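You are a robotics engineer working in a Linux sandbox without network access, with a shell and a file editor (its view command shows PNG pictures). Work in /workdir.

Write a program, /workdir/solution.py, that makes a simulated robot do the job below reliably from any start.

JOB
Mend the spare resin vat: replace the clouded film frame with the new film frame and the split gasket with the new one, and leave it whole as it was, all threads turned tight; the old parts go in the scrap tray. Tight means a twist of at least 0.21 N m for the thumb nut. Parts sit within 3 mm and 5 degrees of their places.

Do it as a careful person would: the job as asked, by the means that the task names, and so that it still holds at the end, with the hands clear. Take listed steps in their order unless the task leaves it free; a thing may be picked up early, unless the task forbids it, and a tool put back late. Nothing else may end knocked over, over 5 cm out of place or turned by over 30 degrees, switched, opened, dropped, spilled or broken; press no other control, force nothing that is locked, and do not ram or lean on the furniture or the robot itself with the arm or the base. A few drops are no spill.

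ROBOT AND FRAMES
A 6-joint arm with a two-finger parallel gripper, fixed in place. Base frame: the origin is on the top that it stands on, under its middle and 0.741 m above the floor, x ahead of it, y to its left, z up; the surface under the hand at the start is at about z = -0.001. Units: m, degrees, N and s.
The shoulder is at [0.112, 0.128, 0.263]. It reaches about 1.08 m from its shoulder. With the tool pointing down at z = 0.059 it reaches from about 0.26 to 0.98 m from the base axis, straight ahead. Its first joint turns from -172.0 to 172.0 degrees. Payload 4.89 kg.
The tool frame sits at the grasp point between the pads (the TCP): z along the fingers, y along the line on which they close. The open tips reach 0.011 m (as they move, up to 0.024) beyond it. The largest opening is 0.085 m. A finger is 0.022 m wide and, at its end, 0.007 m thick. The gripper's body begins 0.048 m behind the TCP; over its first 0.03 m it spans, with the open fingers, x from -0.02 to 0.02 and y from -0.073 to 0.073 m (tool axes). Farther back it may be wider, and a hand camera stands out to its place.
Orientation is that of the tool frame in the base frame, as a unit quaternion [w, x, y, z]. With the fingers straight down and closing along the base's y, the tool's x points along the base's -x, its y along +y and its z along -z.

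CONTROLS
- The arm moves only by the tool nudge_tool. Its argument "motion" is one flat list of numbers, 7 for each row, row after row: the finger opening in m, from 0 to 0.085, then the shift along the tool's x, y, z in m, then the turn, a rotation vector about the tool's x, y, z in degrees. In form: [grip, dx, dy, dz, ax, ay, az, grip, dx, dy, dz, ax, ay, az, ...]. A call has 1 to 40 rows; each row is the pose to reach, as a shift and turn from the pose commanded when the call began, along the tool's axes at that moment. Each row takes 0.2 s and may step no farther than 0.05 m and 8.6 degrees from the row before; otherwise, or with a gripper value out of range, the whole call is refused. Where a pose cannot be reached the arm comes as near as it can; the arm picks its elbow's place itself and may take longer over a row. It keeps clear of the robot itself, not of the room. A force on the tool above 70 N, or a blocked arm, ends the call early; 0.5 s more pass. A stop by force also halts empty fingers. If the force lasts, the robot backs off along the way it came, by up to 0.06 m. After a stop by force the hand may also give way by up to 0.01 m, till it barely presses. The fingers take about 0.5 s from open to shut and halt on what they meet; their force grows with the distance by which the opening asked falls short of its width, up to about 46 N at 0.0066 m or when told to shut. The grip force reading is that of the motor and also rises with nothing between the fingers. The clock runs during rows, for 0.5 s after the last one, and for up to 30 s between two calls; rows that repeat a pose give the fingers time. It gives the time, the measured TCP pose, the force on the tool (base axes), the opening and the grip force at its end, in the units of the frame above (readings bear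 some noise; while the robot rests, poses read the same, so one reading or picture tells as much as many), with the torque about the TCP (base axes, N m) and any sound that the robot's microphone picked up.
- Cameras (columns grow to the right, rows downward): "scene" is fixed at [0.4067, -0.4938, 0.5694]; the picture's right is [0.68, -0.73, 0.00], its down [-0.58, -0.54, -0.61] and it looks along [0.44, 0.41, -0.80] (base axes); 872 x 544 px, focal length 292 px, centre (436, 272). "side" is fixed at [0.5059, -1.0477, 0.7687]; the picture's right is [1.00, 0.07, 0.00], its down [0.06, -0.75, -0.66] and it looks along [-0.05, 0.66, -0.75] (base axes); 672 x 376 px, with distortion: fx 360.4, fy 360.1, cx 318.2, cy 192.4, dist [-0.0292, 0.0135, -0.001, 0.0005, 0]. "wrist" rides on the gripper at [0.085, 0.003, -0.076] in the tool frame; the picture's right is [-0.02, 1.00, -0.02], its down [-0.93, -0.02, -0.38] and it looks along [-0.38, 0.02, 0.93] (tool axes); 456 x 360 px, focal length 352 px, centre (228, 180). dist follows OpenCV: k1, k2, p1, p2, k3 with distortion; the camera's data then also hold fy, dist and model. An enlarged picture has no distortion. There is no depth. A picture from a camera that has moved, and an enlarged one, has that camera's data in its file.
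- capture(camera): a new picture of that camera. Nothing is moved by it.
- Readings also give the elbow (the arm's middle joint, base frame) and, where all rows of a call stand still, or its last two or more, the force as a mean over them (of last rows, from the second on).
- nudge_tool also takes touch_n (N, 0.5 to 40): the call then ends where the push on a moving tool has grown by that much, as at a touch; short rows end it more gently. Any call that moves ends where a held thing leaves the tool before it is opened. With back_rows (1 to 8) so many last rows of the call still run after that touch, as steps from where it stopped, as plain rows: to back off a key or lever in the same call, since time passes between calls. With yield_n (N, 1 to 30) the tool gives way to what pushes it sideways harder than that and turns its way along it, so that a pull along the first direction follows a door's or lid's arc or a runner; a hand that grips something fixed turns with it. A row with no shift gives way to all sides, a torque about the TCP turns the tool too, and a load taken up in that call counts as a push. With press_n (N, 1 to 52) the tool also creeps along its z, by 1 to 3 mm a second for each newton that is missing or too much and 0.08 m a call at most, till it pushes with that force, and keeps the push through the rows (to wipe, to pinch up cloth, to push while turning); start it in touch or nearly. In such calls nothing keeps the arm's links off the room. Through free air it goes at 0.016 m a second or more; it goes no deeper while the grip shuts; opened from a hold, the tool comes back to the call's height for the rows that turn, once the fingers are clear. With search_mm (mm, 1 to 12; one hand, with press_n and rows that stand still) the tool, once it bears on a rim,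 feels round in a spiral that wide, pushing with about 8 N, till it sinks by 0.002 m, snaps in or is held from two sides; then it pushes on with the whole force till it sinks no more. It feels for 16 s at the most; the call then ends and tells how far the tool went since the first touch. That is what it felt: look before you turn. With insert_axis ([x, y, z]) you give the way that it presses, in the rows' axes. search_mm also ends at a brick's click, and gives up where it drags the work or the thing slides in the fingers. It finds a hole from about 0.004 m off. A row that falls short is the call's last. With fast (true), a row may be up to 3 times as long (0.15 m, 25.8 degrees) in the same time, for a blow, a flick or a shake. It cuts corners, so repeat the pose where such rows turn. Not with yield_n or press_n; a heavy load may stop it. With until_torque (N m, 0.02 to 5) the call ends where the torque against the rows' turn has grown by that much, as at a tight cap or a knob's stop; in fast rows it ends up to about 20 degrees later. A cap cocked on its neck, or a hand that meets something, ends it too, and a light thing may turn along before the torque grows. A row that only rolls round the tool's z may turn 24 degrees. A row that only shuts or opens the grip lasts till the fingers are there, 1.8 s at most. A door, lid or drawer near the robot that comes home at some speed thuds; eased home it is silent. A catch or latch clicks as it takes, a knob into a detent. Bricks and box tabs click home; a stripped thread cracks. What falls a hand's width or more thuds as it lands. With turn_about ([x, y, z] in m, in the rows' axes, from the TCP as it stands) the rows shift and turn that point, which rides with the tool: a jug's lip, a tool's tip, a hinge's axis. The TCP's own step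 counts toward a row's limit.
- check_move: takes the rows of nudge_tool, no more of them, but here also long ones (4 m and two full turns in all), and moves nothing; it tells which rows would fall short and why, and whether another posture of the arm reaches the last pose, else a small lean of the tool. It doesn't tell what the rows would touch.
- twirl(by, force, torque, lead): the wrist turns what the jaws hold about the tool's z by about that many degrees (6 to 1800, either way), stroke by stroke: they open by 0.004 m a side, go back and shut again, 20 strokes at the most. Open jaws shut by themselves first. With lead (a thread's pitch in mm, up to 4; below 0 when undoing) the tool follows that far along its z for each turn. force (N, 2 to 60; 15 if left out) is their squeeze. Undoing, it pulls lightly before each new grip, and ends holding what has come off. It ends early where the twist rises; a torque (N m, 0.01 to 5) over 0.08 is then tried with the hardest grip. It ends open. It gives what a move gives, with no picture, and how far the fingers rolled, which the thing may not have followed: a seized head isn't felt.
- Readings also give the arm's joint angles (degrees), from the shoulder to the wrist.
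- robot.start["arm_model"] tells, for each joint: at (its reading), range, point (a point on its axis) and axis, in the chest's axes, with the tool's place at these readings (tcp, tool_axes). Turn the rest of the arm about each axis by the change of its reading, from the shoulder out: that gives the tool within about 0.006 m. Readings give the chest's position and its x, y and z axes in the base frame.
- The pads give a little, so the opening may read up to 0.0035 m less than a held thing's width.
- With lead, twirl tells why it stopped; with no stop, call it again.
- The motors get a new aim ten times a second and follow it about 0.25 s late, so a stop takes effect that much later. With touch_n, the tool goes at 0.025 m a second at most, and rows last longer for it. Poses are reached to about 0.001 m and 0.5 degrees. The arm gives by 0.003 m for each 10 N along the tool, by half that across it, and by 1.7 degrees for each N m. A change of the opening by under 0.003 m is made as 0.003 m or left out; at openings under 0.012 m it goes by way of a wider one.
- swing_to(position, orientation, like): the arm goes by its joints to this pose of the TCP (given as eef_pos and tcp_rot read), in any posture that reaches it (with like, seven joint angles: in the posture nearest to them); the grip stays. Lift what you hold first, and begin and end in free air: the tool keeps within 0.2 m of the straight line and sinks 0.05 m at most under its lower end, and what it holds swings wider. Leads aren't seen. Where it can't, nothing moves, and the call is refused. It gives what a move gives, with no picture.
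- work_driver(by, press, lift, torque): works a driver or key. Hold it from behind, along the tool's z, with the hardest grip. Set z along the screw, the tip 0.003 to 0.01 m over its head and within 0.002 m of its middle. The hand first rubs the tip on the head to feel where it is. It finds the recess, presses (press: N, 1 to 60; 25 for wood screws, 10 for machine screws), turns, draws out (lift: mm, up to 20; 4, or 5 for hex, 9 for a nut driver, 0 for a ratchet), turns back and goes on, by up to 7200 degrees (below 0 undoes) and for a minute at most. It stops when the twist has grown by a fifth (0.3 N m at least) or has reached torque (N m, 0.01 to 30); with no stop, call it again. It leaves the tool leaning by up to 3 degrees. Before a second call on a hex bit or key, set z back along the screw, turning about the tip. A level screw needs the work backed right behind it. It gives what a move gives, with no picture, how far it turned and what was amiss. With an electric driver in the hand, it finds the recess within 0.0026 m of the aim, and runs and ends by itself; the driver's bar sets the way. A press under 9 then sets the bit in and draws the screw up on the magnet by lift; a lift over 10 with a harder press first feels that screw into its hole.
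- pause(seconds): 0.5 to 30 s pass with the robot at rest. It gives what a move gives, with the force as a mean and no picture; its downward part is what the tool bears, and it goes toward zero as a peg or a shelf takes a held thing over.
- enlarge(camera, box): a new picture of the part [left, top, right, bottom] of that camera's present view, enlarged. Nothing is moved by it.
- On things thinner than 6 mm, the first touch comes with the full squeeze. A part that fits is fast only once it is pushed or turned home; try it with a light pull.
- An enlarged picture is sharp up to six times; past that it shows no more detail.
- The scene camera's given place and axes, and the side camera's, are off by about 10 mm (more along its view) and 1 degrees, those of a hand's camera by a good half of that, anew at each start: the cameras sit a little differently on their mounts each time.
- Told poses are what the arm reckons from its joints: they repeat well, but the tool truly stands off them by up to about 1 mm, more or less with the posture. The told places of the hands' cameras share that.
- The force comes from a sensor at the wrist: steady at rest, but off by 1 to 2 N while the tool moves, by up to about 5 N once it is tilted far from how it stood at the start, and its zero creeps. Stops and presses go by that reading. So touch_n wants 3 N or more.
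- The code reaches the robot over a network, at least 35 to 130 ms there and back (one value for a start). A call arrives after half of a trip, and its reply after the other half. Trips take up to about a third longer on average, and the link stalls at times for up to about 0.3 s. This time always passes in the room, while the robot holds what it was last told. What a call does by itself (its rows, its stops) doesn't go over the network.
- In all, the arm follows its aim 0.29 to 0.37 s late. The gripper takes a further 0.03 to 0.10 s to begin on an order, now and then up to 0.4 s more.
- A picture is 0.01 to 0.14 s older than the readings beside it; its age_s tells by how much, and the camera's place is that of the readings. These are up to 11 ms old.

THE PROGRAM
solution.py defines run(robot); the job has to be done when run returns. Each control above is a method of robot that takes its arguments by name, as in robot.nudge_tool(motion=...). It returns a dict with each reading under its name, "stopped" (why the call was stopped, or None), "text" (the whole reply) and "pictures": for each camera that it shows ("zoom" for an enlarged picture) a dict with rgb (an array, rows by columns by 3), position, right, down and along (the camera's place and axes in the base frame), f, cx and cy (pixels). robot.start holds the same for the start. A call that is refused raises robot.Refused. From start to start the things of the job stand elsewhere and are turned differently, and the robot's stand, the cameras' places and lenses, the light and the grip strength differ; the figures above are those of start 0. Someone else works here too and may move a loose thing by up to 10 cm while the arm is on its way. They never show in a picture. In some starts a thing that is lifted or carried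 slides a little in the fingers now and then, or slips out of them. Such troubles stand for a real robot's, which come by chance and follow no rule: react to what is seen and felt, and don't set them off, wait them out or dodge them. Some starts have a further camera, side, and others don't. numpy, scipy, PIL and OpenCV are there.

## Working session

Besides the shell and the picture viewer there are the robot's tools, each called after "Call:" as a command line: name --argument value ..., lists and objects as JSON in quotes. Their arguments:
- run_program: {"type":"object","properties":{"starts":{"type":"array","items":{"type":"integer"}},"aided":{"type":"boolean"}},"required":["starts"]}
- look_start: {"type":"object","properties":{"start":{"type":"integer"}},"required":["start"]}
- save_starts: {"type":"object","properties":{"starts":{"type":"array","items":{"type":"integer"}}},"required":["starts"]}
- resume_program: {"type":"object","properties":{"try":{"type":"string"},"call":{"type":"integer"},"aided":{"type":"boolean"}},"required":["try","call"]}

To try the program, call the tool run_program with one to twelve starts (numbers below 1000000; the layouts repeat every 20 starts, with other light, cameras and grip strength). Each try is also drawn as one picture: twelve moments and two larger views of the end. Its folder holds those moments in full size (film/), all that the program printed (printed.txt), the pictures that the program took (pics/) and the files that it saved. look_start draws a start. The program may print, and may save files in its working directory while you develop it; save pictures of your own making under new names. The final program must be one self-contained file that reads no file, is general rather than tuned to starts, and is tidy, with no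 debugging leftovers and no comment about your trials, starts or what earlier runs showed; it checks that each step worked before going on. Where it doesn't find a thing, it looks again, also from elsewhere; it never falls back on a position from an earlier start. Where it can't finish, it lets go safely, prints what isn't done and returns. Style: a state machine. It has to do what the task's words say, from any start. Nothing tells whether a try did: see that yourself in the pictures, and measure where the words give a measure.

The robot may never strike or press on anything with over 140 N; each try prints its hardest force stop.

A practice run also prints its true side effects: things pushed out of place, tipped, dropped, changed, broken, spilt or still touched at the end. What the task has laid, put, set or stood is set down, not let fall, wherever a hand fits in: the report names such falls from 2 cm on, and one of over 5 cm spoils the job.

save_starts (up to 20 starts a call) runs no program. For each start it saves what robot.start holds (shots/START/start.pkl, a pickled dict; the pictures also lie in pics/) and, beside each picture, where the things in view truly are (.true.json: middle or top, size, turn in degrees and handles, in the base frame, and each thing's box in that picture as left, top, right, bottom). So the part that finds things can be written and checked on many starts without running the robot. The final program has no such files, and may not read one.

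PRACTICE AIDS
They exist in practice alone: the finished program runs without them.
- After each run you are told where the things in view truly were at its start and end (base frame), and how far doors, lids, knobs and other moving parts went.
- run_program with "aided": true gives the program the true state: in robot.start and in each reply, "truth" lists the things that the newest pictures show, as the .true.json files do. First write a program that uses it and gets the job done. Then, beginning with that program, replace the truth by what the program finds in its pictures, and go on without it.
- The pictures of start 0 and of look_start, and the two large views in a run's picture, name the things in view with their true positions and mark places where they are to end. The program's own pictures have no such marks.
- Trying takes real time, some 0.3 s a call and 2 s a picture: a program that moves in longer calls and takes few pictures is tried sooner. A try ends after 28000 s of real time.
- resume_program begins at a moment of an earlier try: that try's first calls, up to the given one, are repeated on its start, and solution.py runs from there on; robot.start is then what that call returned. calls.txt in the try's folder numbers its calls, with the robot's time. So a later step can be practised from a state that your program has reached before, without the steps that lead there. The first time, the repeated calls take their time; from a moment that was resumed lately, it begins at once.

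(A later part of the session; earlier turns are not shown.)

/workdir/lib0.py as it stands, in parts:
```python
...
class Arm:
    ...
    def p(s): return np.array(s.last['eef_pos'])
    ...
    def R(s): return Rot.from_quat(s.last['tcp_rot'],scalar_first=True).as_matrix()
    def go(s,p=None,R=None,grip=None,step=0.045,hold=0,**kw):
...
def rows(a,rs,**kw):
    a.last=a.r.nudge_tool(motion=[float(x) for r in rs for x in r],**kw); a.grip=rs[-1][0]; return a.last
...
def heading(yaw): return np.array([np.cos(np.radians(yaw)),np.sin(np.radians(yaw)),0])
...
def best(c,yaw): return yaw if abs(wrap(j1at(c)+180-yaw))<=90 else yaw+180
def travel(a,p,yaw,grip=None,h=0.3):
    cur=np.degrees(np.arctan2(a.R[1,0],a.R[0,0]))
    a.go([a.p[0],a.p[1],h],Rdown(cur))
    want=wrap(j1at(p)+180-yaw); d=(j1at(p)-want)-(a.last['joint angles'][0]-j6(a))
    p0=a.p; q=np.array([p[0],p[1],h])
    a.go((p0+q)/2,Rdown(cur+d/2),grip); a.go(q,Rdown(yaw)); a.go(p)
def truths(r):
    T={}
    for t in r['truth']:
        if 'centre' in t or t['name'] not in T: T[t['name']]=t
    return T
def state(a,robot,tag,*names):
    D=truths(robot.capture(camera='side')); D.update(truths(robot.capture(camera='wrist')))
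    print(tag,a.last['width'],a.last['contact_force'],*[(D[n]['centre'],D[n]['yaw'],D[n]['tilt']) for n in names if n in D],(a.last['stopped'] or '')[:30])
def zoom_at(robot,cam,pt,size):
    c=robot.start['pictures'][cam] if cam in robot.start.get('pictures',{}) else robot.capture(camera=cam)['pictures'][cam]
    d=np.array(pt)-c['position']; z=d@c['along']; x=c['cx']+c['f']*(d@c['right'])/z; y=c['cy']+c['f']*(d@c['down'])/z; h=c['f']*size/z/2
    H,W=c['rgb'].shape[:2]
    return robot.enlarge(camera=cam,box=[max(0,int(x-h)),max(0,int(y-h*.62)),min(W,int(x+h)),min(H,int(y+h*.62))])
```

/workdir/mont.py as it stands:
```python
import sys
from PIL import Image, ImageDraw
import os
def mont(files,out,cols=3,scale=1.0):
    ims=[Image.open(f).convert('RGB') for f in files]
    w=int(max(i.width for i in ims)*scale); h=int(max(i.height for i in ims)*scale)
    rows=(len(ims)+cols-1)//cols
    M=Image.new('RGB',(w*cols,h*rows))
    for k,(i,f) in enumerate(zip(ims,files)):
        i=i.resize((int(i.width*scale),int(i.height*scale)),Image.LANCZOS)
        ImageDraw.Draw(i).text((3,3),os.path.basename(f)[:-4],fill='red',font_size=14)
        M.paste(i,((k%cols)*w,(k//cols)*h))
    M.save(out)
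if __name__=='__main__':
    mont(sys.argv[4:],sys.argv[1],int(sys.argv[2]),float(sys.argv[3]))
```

```bash
cd /workdir && sed -n 22,34p runs/019_start4/calls.txt | tr '\n' ';'; python3 mont.py tmp/m.png 2 1 $(ls runs/019_start4/pics/*zoom.png | head -1) $(ls runs/019_start1/pics/*zoom.png | head -1)
cat lib0.py > solution.py && cat >> solution.py <<'EOF'
def run(robot):
    a=Arm(robot); a.go(a.p+Z*0.06); r=robot.capture(camera='scene'); r['truth']+=robot.capture(camera='side')['truth']; T=truths(r)
    name='new gasket' if T['new gasket']['tilt']>=1 else 'new film frame'
    f=np.array(T[name]['centre'])
    near=sorted([np.array(t['centre']) for t in r['truth'] if t['name']=='thumb nut'],key=lambda x:np.linalg.norm(x-f))[0]
    st=lambda tag: state(a,robot,tag,'vat carrier',name)
    travel(a,near+Z*0.07,best(near,T['vat body']['yaw']),0,h=0.15); a.go(near+Z*0.025,step=0.004,touch_n=4)
    for k in range(12):
        a.go(a.p-Z*(0.004+max(0,a.last['contact_force'][2])*0.0000),step=0.001,hold=1); st(k)
        if a.last['contact_force'][2]>52: break
    zoom_at(robot,'scene',near-Z*0.04,0.4)
    a.go(a.p+Z*0.08); st('end')
    zoom_at(robot,'scene',near-Z*0.04,0.4)
EOF
```

```text
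22 31.1 s capture;23 34.2 s nudge_tool;24 35.5 s nudge_tool;25 36.6 s nudge_tool;26 36.6 s capture;27 36.7 s capture;28 37.8 s nudge_tool;29 39.0 s nudge_tool;30 40.3 s nudge_tool;31 41.1 s nudge_tool;32 43.8 s nudge_tool;33 43.8 s enlarge;34 45.5 s nudge_tool;
```

View /workdir/tmp/m.png

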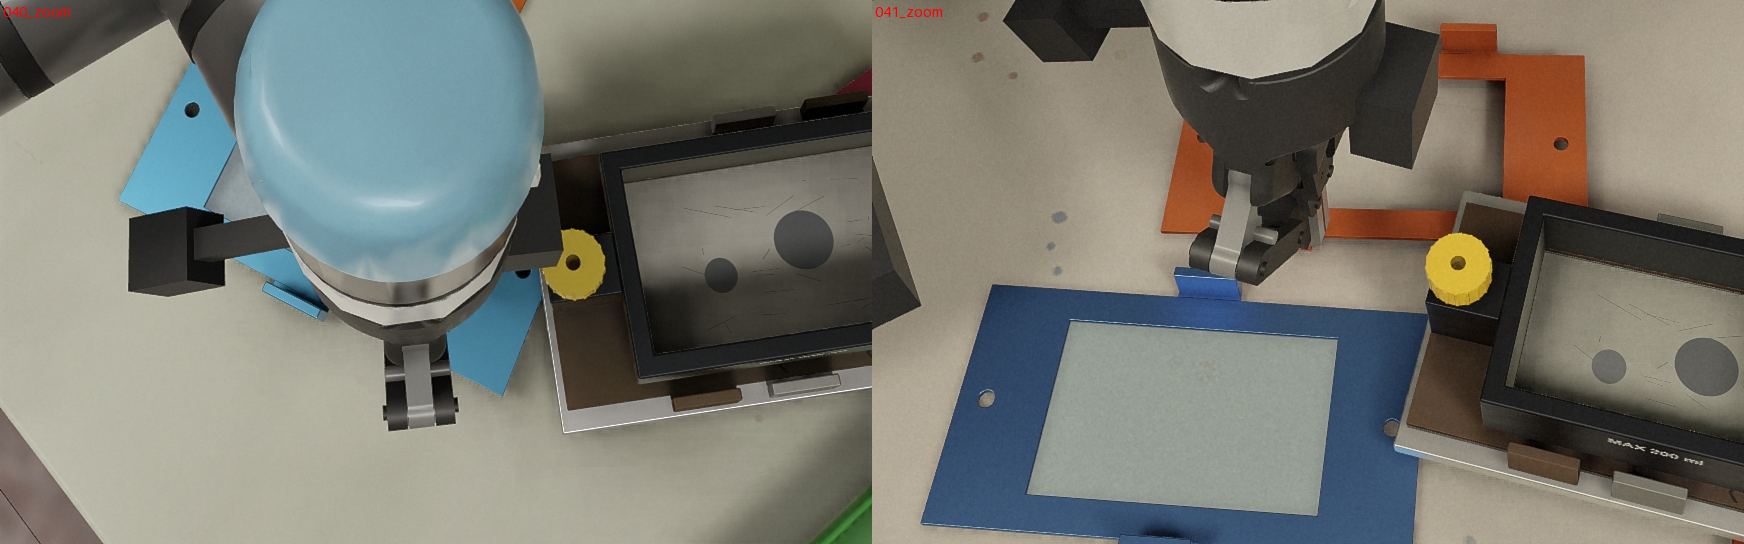

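Call:
resume_program --try "019_start4" --call 25 --aided true

```text
start 4: the program ran to its end; ended at 62 s after 36 calls; force stops 0; side effects: none; picture: runs/020_start4/film.png
truly, at the start (base frame, m): vat carrier middle [0.189, -0.613, 0.02], turned -34.0 degrees; new film frame middle [0.065, -0.463, 0.002], turned -66.0 degrees; new gasket middle [0.202, -0.402, 0.001], turned -66.0 degrees; vat body middle [0.189, -0.613, 0.023], turned -34.0 degrees; dust cover middle [0.19, -0.613, 0.046], turned -34.0 degrees; thumb nut middle [0.116, -0.564, 0.048], turned -132.0 degrees; thumb nut middle [0.263, -0.663, 0.049], turned 47.0 degrees; clouded film frame middle [0.189, -0.613, 0.011], turned -34.0 degrees; split gasket middle [0.189, -0.613, 0.014], turned -34.0 degrees; scrap tray top [0.2, -0.878, -0.006], turned -92.0 degrees; leaflet middle [0.543, -0.676, 0.122], turned -92.0 degrees
truly, at the end (base frame, m): vat carrier middle [0.249, -0.654, 0.045], turned -32.0 degrees; new film frame middle [0.123, -0.509, 0.01], turned -65.0 degrees; new gasket middle [0.202, -0.402, 0.001], turned -66.0 degrees; vat body middle [0.249, -0.654, 0.047], turned -32.0 degrees; dust cover middle [0.358, -0.694, 0.015], turned -97.0 degrees; thumb nut middle [0.172, -0.606, 0.064], turned -131.0 degrees; thumb nut middle [0.321, -0.7, 0.082], turned 46.0 degrees; clouded film frame middle [0.25, -0.654, 0.035], turned -32.0 degrees; split gasket middle [0.25, -0.654, 0.038], turned -32.0 degrees; scrap tray top [0.202, -0.887, -0.006], turned -94.0 degrees; scrap tray middle [0.202, -0.887, 0.006], turned -94.0 degrees; leaflet middle [0.543, -0.676, 0.122], turned -92.0 degrees
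0 0.0 [-0.1, 3.7, 9.7] ([0.248, -0.654, 0.045], -33.0, 6) ([0.123, -0.507, 0.01], -65.0, 5) 
1 0.0 [-0.8, 5.8, 16.7] ([0.248, -0.654, 0.045], -33.0, 6) ([0.123, -0.507, 0.01], -65.0, 5) 
2 0.0 [-1.0, 9.1, 26.1] ([0.248, -0.654, 0.045], -33.0, 6) ([0.123, -0.508, 0.01], -65.0, 5) 
3 0.0 [-2.7, 10.0, 35.2] ([0.248, -0.654, 0.044], -33.0, 6) ([0.123, -0.508, 0.009], -65.0, 5) 
4 0.0 [-4.1, 11.6, 41.6] ([0.248, -0.654, 0.045], -32.0, 6) ([0.122, -0.509, 0.01], -65.0, 6) 
5 0.0 [-6.3, 12.3, 50.3] ([0.248, -0.655, 0.045], -32.0, 7) ([0.122, -0.509, 0.01], -65.0, 7) 
6 0.0 [-8.8, 12.6, 58.9] ([0.247, -0.655, 0.045], -32.0, 8) ([0.122, -0.509, 0.01], -64.0, 8) 
end 0.0 [0.0, 0.2, -0.6] ([0.249, -0.654, 0.045], -32.0, 6) ([0.123, -0.509, 0.01], -65.0, 5)
```

Call:
resume_program --try "019_start1" --call 25 --aided true

```text
start 1: the program ran to its end; ended at 62 s after 30 calls; force stops 0; side effects: none; picture: runs/021_start1/film.png
truly, at the start (base frame, m): vat carrier middle [0.358, -0.32, 0.028], turned -46.0 degrees; new film frame middle [0.225, -0.281, 0.008], turned -34.0 degrees; new gasket middle [0.309, -0.157, 0.01], turned -34.0 degrees; vat body middle [0.358, -0.32, 0.031], turned -46.0 degrees; dust cover middle [0.358, -0.32, 0.054], turned -46.0 degrees; thumb nut middle [0.297, -0.258, 0.056], turned -46.0 degrees; thumb nut middle [0.42, -0.383, 0.056], turned -30.0 degrees; clouded film frame middle [0.358, -0.32, 0.019], turned -46.0 degrees; split gasket middle [0.358, -0.32, 0.022], turned -46.0 degrees; scrap tray top [0.697, -0.574, 0.002], turned -38.0 degrees; leaflet middle [0.66, -0.119, 0.136], turned -41.0 degrees
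truly, at the end (base frame, m): vat carrier middle [0.409, -0.373, 0.044], turned -45.0 degrees; new film frame middle [0.226, -0.282, 0.008], turned -34.0 degrees; new gasket middle [0.36, -0.211, 0.015], turned -33.0 degrees; vat body middle [0.409, -0.373, 0.047], turned -45.0 degrees; dust cover middle [0.466, -0.433, 0.01], turned -136.0 degrees; thumb nut middle [0.345, -0.31, 0.064], turned -45.0 degrees; thumb nut middle [0.469, -0.434, 0.08], turned -24.0 degrees; clouded film frame middle [0.41, -0.374, 0.035], turned -45.0 degrees; split gasket middle [0.409, -0.374, 0.038], turned -45.0 degrees; scrap tray top [0.697, -0.574, 0.002], turned -38.0 degrees; leaflet middle [0.66, -0.119, 0.136], turned -41.0 degrees
0 0.0 [-1.8, 2.9, 12.5] ([0.408, -0.372, 0.044], -45.0, 5) ([0.359, -0.21, 0.015], -33.0, 4) 
1 0.0 [-3.2, 5.5, 23.4] ([0.408, -0.372, 0.044], -45.0, 5) ([0.359, -0.21, 0.015], -33.0, 4) 
2 0.0 [-6.8, 6.5, 34.1] ([0.408, -0.372, 0.044], -45.0, 5) ([0.359, -0.21, 0.015], -33.0, 4) 
3 0.0 [-5.3, 7.8, 43.6] ([0.409, -0.373, 0.044], -45.0, 5) ([0.36, -0.211, 0.015], -33.0, 4) 
4 0.0 [-7.0, 10.8, 55.7] ([0.409, -0.373, 0.044], -45.0, 5) ([0.36, -0.211, 0.015], -33.0, 4) 
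end 0.0 [0.2, 0.6, 0.1] ([0.409, -0.373, 0.044], -45.0, 5) ([0.36, -0.211, 0.015], -33.0, 4)
```

```bash
cd /workdir
cat lib0.py > solution.py && cat >> solution.py <<'EOF'
def run(robot):
    a=Arm(robot); T=truths(robot.start)
    name='new gasket' if T['new gasket']['tilt']==1 else 'new film frame'
    b=T['vat carrier']; s=b['size'][0]/0.211; c=np.array(b['centre'])
    t=T[name]; f=np.array(t['centre']); u=heading(t['yaw']); v=heading(t['yaw']+90)
    off=0.039 if name=='new gasket' else 0
    tabs=[f+k*s*(u*off+v*0.056) for k in (1,-1)]
    g=max(tabs,key=lambda g:np.linalg.norm(g-c))
    if g[0]<0.03: g=min(tabs,key=lambda g:np.linalg.norm(g-c))
    feet=[c+s*(i*0.095*heading(b['yaw'])+j*0.049*heading(b['yaw']+90)) for i in(1,-1) for j in(1,-1)]
    foot=min(feet,key=lambda x:max(abs((x-f)@u)-0.1,abs((x-f)@v)-0.053)).copy(); foot[2]=f[2]
    travel(a,g+Z*0.08,best(g,t['yaw']),0.018)
    a.go(g+Z*0.021,step=0.004,touch_n=4)
    a.go(grip=0)
    d=(g-c)*[1,1,0]; d/=np.linalg.norm(d); e=a.R.T@d
    rows(a,[[0,*(e*0.001*i),0,0,0] for i in range(1,5)])
    for cam in ('scene','side'): zoom_at(robot,cam,foot,0.2)
    state(a,robot,'a','vat carrier',name)
    for k in range(10):
        rows(a,[[0,*(e*0.0005),0,0,0]]); f0=np.array(a.last['contact_force'])@d
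        a.last=robot.pause(seconds=15); print(round(f0,1),round(np.array(a.last['contact_force'])@d,1),end=' | ')
    for cam in ('scene','side'): zoom_at(robot,cam,foot,0.2)
    state(a,robot,'b','vat carrier',name)
    a.go(grip=0.018); a.go(a.p+Z*0.08)
EOF
```

```text
(no output)
```

Call:
run_program --starts '[4,1]' --aided true

```text
start 4: the program ran to its end; ended at 179 s after 37 calls; force stops 0; side effects: none; picture: runs/022_start4/film.png
truly, at the start (base frame, m): vat carrier middle [0.189, -0.613, 0.02], turned -34.0 degrees; new film frame middle [0.065, -0.463, 0.002], turned -66.0 degrees; new gasket middle [0.202, -0.402, 0.001], turned -66.0 degrees; vat body middle [0.189, -0.613, 0.023], turned -34.0 degrees; dust cover middle [0.19, -0.613, 0.046], turned -34.0 degrees; thumb nut middle [0.116, -0.564, 0.048], turned -132.0 degrees; thumb nut middle [0.263, -0.663, 0.049], turned 47.0 degrees; clouded film frame middle [0.189, -0.613, 0.011], turned -34.0 degrees; split gasket middle [0.189, -0.613, 0.014], turned -34.0 degrees; scrap tray top [0.2, -0.878, -0.006], turned -92.0 degrees; leaflet middle [0.543, -0.676, 0.122], turned -92.0 degrees
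truly, at the end (base frame, m): vat carrier middle [0.186, -0.606, 0.02], turned -35.0 degrees; new film frame middle [0.063, -0.456, 0.002], turned -65.0 degrees; new gasket middle [0.202, -0.402, 0.001], turned -66.0 degrees; vat body middle [0.186, -0.606, 0.023], turned -35.0 degrees; dust cover middle [0.186, -0.606, 0.046], turned -35.0 degrees; thumb nut middle [0.113, -0.555, 0.048], turned -133.0 degrees; thumb nut middle [0.258, -0.657, 0.049], turned 46.0 degrees; clouded film frame middle [0.186, -0.606, 0.011], turned -35.0 degrees; split gasket middle [0.186, -0.606, 0.014], turned -35.0 degrees; scrap tray top [0.2, -0.878, -0.006], turned -92.0 degrees
a 0.0048 [4.6, -6.1, -0.4] ([0.189, -0.612, 0.02], -34.0, 0) ([0.064, -0.462, 0.002], -66.0, 1) 
-8.1 -3.0 | -2.8 -2.6 | -3.4 -3.5 | -3.2 -2.9 | -6.4 -2.4 | -2.6 -2.7 | -6.2 -2.7 | -2.8 -2.9 | -6.1 -2.9 | -2.7 -3.0 | b 0.0048 [2.8, -2.1, -0.1] ([0.186, -0.606, 0.02], -35.0, 0) ([0.063, -0.456, 0.002], -65.0, 1)

start 1: the program ran to its end; ended at 181 s after 37 calls; force stops 0; side effects: none; picture: runs/022_start1/film.png
truly, at the start (base frame, m): vat carrier middle [0.358, -0.32, 0.028], turned -46.0 degrees; new film frame middle [0.225, -0.281, 0.008], turned -34.0 degrees; new gasket middle [0.309, -0.157, 0.01], turned -34.0 degrees; vat body middle [0.358, -0.32, 0.031], turned -46.0 degrees; dust cover middle [0.358, -0.32, 0.054], turned -46.0 degrees; thumb nut middle [0.297, -0.258, 0.056], turned -46.0 degrees; thumb nut middle [0.42, -0.383, 0.056], turned -30.0 degrees; clouded film frame middle [0.358, -0.32, 0.019], turned -46.0 degrees; split gasket middle [0.358, -0.32, 0.022], turned -46.0 degrees; scrap tray top [0.697, -0.574, 0.002], turned -38.0 degrees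; leaflet middle [0.66, -0.119, 0.136], turned -41.0 degrees
truly, at the end (base frame, m): vat carrier middle [0.358, -0.315, 0.028], turned -46.0 degrees; new film frame middle [0.225, -0.281, 0.008], turned -34.0 degrees; new gasket middle [0.309, -0.151, 0.01], turned -34.0 degrees; vat body middle [0.358, -0.315, 0.031], turned -46.0 degrees; dust cover middle [0.358, -0.315, 0.054], turned -46.0 degrees; thumb nut middle [0.297, -0.252, 0.056], turned -46.0 degrees; thumb nut middle [0.419, -0.378, 0.056], turned -30.0 degrees; clouded film frame middle [0.358, -0.315, 0.019], turned -46.0 degrees; split gasket middle [0.358, -0.315, 0.022], turned -46.0 degrees; scrap tray top [0.697, -0.574, 0.002], turned -38.0 degrees; leaflet middle [0.66, -0.119, 0.136], turned -41.0 degrees
a 0.0048 [0.2, -7.3, 0.4] ([0.358, -0.32, 0.028], -46.0, 0) ([0.309, -0.157, 0.01], -34.0, 1) 
-6.6 -4.4 | -6.5 -4.6 | -4.5 -4.0 | -4.5 -3.2 | -6.3 -4.8 | -5.9 -3.9 | -3.8 -3.3 | -6.6 -4.9 | -4.5 -3.4 | -3.8 -3.0 | b 0.0048 [0.1, -3.0, 0.2] ([0.358, -0.315, 0.028], -46.0, 0) ([0.309, -0.151, 0.01], -34.0, 1)
```

```bash
cd /workdir; python3 mont.py tmp/m.png 4 0.55 runs/022_start4/pics/*zoom.png runs/022_start1/pics/*zoom.png
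```

```text
(no output)
```

View /workdir/tmp/m.png

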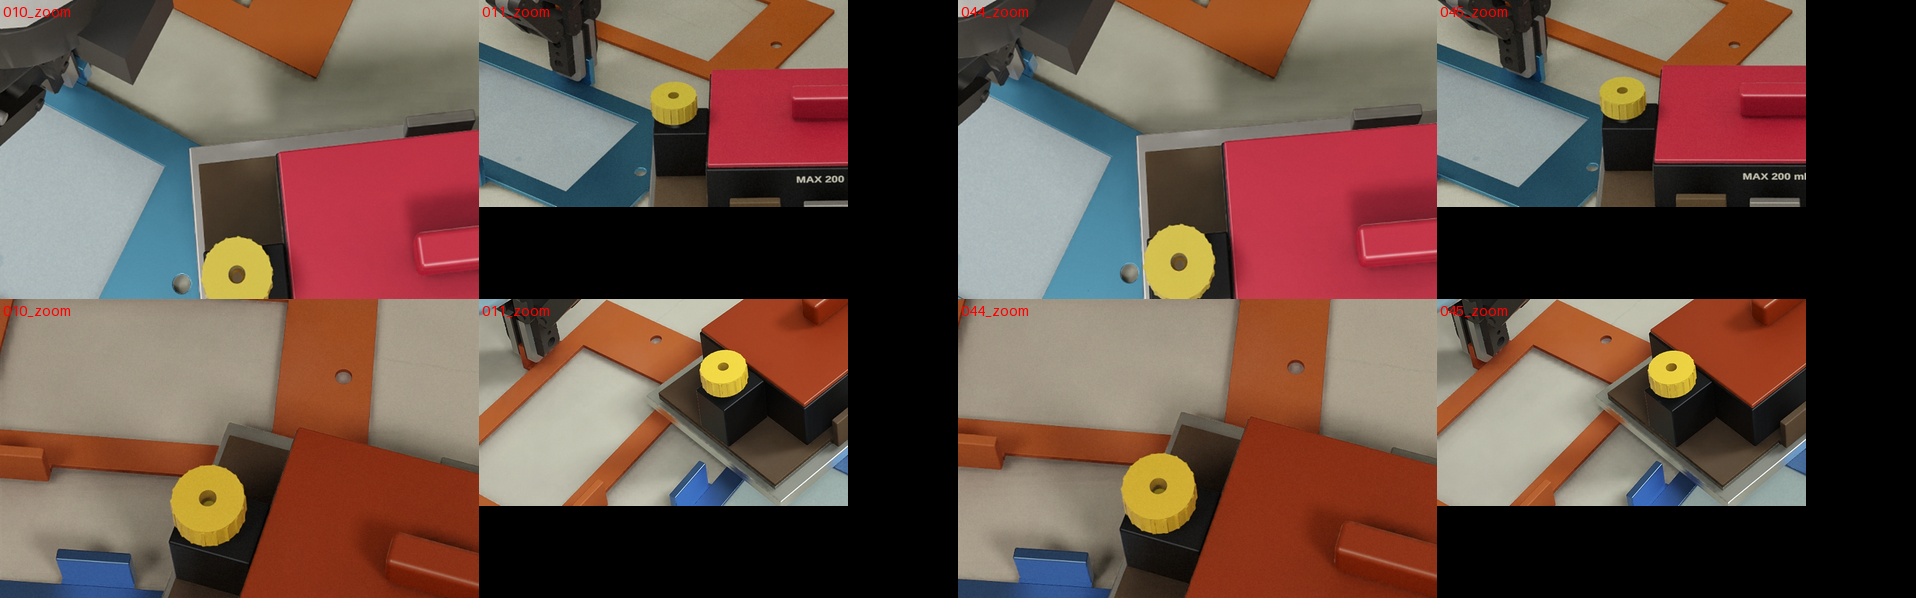

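```bash
cd /workdir && cat > tmp/reg.py <<'EOF'
import cv2,numpy as np,json
def shift(a,b,x,y,r=28):
    t=a[y-r:y+r,x-r:x+r]; y0=max(0,y-r-50); x0=max(0,x-r-50); m=cv2.matchTemplate(b[y0:y+r+50,x0:x+r+50],t,cv2.TM_CCOEFF_NORMED)
    m2=cv2.resize(m,None,fx=8,fy=8,interpolation=cv2.INTER_CUBIC); _,v,_,l=cv2.minMaxLoc(m2)
    return np.array([x0+(l[0]+.5)/8-.5+r,y0+(l[1]+.5)/8-.5+r])
for run,z0,pts in (('022_start4',-.009,[('win',300,303,.004),('hole',331,515,.004),('carr',346,268,.01),('tab',738,212,.028)]),('022_start1',-.002,[('hole',625,141,.004),('tab',88,272,.02),('carr',415,226,.01),('cov',541,236,.052)])):
    a,b=[cv2.imread(f'runs/{run}/pics/{n}_zoom.png') for n in('010','044')]
    c=json.load(open(f'runs/{run}/pics/010_zoom.json'))
    def w(p,z):
        d=np.array(c['along'])+np.array(c['right'])*(p[0]-c['cx'])/c['f']+np.array(c['down'])*(p[1]-c['cy'])/c['f']
        return (np.array(c['position'])+d*(z-c['position'][2])/d[2])[:2]
    for n,x,y,z in pts: print(run,n,w((x,y),z+z0).round(3),((w(shift(a,b,x,y),z+z0)-w((x,y),z+z0))*1000).round(2))
EOF
python3 tmp/reg.py
```

```text
022_start4 win [ 0.11  -0.502] [-1.25  6.1 ]
022_start4 hole [ 0.087 -0.542] [-1.03  6.4 ]
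022_start4 carr [ 0.122 -0.504] [-0.53  6.75]
022_start4 tab [ 0.196 -0.556] [-1.66  5.09]
022_start1 hole [ 0.383 -0.207] [0.2  5.38]
022_start1 tab [ 0.258 -0.183] [0.19 5.92]
022_start1 carr [ 0.328 -0.204] [0.16 5.71]
022_start1 cov [ 0.343 -0.242] [-0.09  5.43]
```

```bash
cd /workdir
python3 - <<'EOF'
import pickle,glob,numpy as np
d=pickle.load(open('shots/0/start.pkl','rb')); print(d['arm_model']); print(d.keys())
seen=set()
for f in sorted(glob.glob('shots/*/start.pkl')):
    d=pickle.load(open(f,'rb'))
    print(f.split('/')[1],[(k,p['rgb'].shape[1::-1],round(p['f']),p.get('model'),p.get('dist',[0])[0]) for k,p in d['pictures'].items()],np.round(d['chest position'],3), d['arm_model']['joints'][0]['point'] if 'joints' in d['arm_model'] else '') if int(f.split('/')[1]) in (0,1,2,3,4,5,6,7,20,27,47) else 0
    for k,p in d['pictures'].items(): seen.add((k,p['rgb'].shape,p.get('model')))
print(seen)
EOF
```

```text
{'at': [-22.14, 0.43, 0.0, 104.87, 105.32, 89.98, -22.15], 'range': [[-170.0, 170.0], [-95.0, 112.0], [0.0, 0.0], [2.0, 164.0], [-66.0, 273.0], [-170.0, 170.0], [-175.0, 175.0]], 'point': [[0.06, 0.0, 0.0], [0.112, 0.1278, 0.0], [0.112, 0.1278, 0.0], [0.0656, 0.0053, 0.425], [0.4158, -0.1372, 0.3216], [0.4637, -0.0195, 0.3216], [0.5563, -0.0572, 0.2216]], 'axis': [[0.0, 0.0, 1.0], [0.3768, 0.9263, 0.0], [0.0, 0.0, 0.0], [0.3768, 0.9263, 0.0], [-0.3768, -0.9263, 0.0], [-0.9263, 0.3768, -0.0005], [0.0005, 0.0001, -1.0]], 'slides': [False, False, False, False, False, False, False], 'tcp': [0.5564, -0.0572, 0.0796], 'tool_axes': [[-1.0, -0.0002, -0.0005], [-0.0002, 1.0, 0.0001], [0.0005, 0.0001, -1.0]]}
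dict_keys(['stopped', 'text', 'clock', 'eef_pos', 'tcp_rot', 'contact_force', 'wrist_torque', 'width', 'grip_force', 'joint angles', 'elbow', 'chest position', 'chest axes', 'pictures', 'arm_model'])
0 [('scene', (872, 544), 292, None, 0), ('wrist', (456, 360), 352, None, 0), ('side', (672, 376), 360, 'radial', np.float64(-0.0292))] [-0.     0.     0.263] 
1 [('scene', (872, 544), 362, None, 0), ('wrist', (456, 360), 304, None, 0), ('side', (672, 376), 450, 'radial', np.float64(-0.037))] [-0.    -0.     0.263] 
2 [('scene', (872, 544), 378, None, 0), ('wrist', (456, 360), 370, None, 0), ('side', (672, 376), 362, 'radial', np.float64(-0.0662))] [0.    0.    0.263] 
20 [('scene', (872, 544), 378, None, 0), ('wrist', (456, 360), 370, None, 0), ('side', (672, 376), 355, 'radial', np.float64(-0.0419))] [ 0.    -0.     0.263] 
27 [('scene', (872, 544), 292, None, 0), ('wrist', (456, 360), 310, None, 0), ('side', (672, 376), 382, 'radial', np.float64(-0.0674))] [0.    0.    0.263] 
3 [('scene', (872, 544), 442, None, 0), ('wrist', (456, 360), 346, None, 0), ('side', (672, 376), 390, 'radial', np.float64(-0.0658))] [ 0.    -0.     0.263] 
4 [('scene', (872, 544), 332, None, 0), ('wrist', (456, 360), 316, None, 0), ('side', (672, 376), 492, 'radial', np.float64(-0.065))] [-0.     0.     0.263] 
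47 [('scene', (872, 544), 383, None, 0), ('wrist', (456, 360), 309, None, 0), ('side', (672, 376), 502, 'radial', np.float64(-0.0832))] [-0.001 -0.     0.263] 
5 [('scene', (872, 544), 447, None, 0), ('wrist', (456, 360), 318, None, 0), ('side', (672, 376), 423, 'radial', np.float64(-0.0725))] [-0.     0.     0.263] 
6 [('scene', (872, 544), 389, None, 0), ('wrist', (456, 360), 328, None, 0), ('side', (672, 376), 433, 'radial', np.float64(-0.0868))] [0.    0.    0.263] 
7 [('scene', (872, 544), 342, None, 0), ('wrist', (456, 360), 325, None, 0), ('side', (672, 376), 447, 'radial', np.float64(-0.0119))] [ 0.    -0.     0.263] 
{('side', (376, 672, 3), 'radial'), ('scene', (544, 872, 3), None), ('wrist', (360, 456, 3), None)}
```

```bash
cd /workdir && cat > tmp/lay.py <<'EOF'
import json,glob,numpy as np,cv2
def layout(n):
    T={}
    for d in glob.glob('shots/*'):
        if int(d.split('/')[1])%20!=n%20: continue
        for f in glob.glob(d+'/pics/*.true.json'):
            for t in json.load(open(f))['things']:
                if 'centre' in t or t['name'] not in T: T[t['name']]=t
    return T
def hd(y): return np.array([np.cos(np.radians(y)),np.sin(np.radians(y)),0])
def links(p,z=np.array([0,0,-1.])):
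    W=p-.242*z; j1=np.arctan2(W[1],W[0]-.06)-np.arcsin(.134/np.hypot(W[1],W[0]-.06)); a=np.array([-np.sin(j1),np.cos(j1),0]); n=np.cross(a,z); n/=np.linalg.norm(n)
    P5=W+.1*n; P4=P5-.127*a; S=np.array([.06,0,.263]); D=np.linalg.norm(P4-S); e=(P4-S)/D; x=(.425**2-.392**2+D*D)/(2*D); E=S+e*x+np.cross(e,a)*np.sqrt(max(0,.425**2-x*x))
    return [S,E,P4,P5,W,p-.06*z],D,np.degrees(j1)
if __name__=='__main__':
  ims=[]
  for n in range(20):
    T=layout(n); im=np.full((400,400,3),255,np.uint8); c=np.array(T['vat carrier']['centre'])
    P=lambda p:(int(200+(p[0]-c[0])*380),int(200-(p[1]-c[1])*380))
    s=T['new gasket']['size'][0]/.203
    def rect(c,y,a,b,col): cv2.polylines(im,[np.array([P(np.array(c)+hd(y)*a*i/2+hd(y+90)*b*j/2) for i,j in((1,1),(1,-1),(-1,-1),(-1,1))])],True,col,1,cv2.LINE_AA)
    out=[]
    L=T.get('leaflet')
    if L:
        rect(L['centre'],L['yaw'],*L['size'][:2],(0,0,0)); sz=L['size']
        pts=np.array([np.array(L['centre'])+hd(L['yaw'])*i*sz[0]+hd(L['yaw']+90)*(-sz[1]/2+j*sz[2]*.47)+[0,0,(j-.5)*sz[2]] for i in np.linspace(-.5,.5,30) for j in np.linspace(0,1,20)])
    for k,col,off in(('new film frame',(255,0,0),0),('new gasket',(0,128,255),.039)):
        t=T[k]; rect(t['centre'],t['yaw'],.203*s,.105*s,col)
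        for sg in(1,-1):
            g=np.array(t['centre'])+sg*s*(hd(t['yaw'])*off+hd(t['yaw']+90)*.056); rect(g,t['yaw'],.028,.005,col); g[2]+=.021
            ls,D,j1=links(g); q=np.array([a+(b-a)*t for a,b in zip(ls,ls[1:]) for t in np.linspace(0,1,20)])
            out.append((round(D,2),round(j1),round(np.linalg.norm(q[:,None]-pts,axis=2).min(),2) if L else None))
    t=T['vat carrier']; rect(c,t['yaw'],.211*s,.121*s,(0,0,200)); rect(c,t['yaw'],.12*s,.072*s,(0,0,200))
    for i in(1,-1):
        for j in(1,-1): cv2.circle(im,P(c+s*(hd(t['yaw'])*i*.095+hd(t['yaw']+90)*j*.049)),2,(0,0,0),-1)
    t=T['scrap tray']; rect(t.get('centre',t.get('top')),t['yaw'],*t['size'][:2],(0,160,0))
    cv2.circle(im,P([.06,0]),25,(90,90,90),2); cv2.line(im,P([.06,0]),P(c),(200,200,200))
    cv2.putText(im,str(n),(5,20),0,.7,(0,0,0),2); ims.append(im); print(n,*[tuple(map(lambda x:x and float(x),o)) for o in out])
  cv2.imwrite('tmp/m.png',np.vstack([np.hstack(ims[i:i+5]) for i in range(0,20,5)]))
EOF
python3 tmp/lay.py
```

```text
0 (0.18, -73.0, 0.24) (0.24, -85.0, 0.34) (0.19, -44.0, 0.1) (0.12, -74.0, 0.22)
1 (0.18, -76.0, 0.27) (0.23, -90.0, 0.37) (0.21, -46.0, 0.13) (0.12, -75.0, 0.24)
2 (0.7, 57.0, 0.17) (0.71, 64.0, 0.25) (0.69, 45.0, 0.05) (0.74, 55.0, 0.16)
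3 (0.2, -5.0, 0.21) (0.19, -26.0, 0.32) (0.31, 19.0, 0.07) (0.17, 2.0, 0.18)
4 (0.32, -100.0, 0.35) (0.37, -111.0, 0.45) (0.34, -80.0, 0.21) (0.27, -99.0, 0.34)
5 (0.16, -23.0, None) (0.16, -45.0, None) (0.26, 5.0, None) (0.13, -15.0, None)
6 (0.81, 21.0, 0.15) (0.86, 28.0, 0.23) (0.73, 12.0, 0.05) (0.84, 18.0, 0.11)
7 (0.73, -87.0, None) (0.76, -80.0, None) (0.68, -100.0, None) (0.76, -92.0, None)
8 (0.22, -79.0, 0.2) (0.26, -93.0, 0.3) (0.26, -53.0, 0.06) (0.17, -76.0, 0.17)
9 (0.7, -18.0, 0.13) (0.73, -10.0, 0.23) (0.68, -28.0, 0.04) (0.74, -19.0, 0.12)
10 (0.18, 5.0, None) (0.19, -15.0, None) (0.27, 32.0, None) (0.14, 10.0, None)
11 (0.17, 12.0, 0.23) (0.14, -14.0, 0.34) (0.31, 35.0, 0.1) (0.16, 20.0, 0.2)
12 (0.18, 61.0, 0.31) (0.15, 37.0, 0.38) (0.3, 85.0, 0.22) (0.16, 70.0, 0.33)
13 (0.78, -91.0, 0.17) (0.79, -83.0, 0.26) (0.76, -101.0, 0.05) (0.82, -93.0, 0.14)
14 (0.74, -11.0, 0.17) (0.76, -3.0, 0.25) (0.69, -21.0, 0.06) (0.77, -13.0, 0.14)
15 (0.72, -87.0, None) (0.74, -78.0, None) (0.69, -98.0, None) (0.77, -88.0, None)
16 (0.84, 67.0, 0.12) (0.9, 73.0, 0.16) (0.74, 58.0, 0.06) (0.86, 64.0, 0.1)
17 (0.74, -3.0, 0.17) (0.74, 5.0, 0.19) (0.71, -13.0, 0.13) (0.78, -4.0, 0.16)
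18 (0.8, -96.0, None) (0.8, -89.0, None) (0.79, -106.0, None) (0.84, -98.0, None)
19 (0.76, -77.0, 0.26) (0.8, -70.0, 0.27) (0.67, -87.0, 0.15) (0.78, -80.0, 0.24)
```

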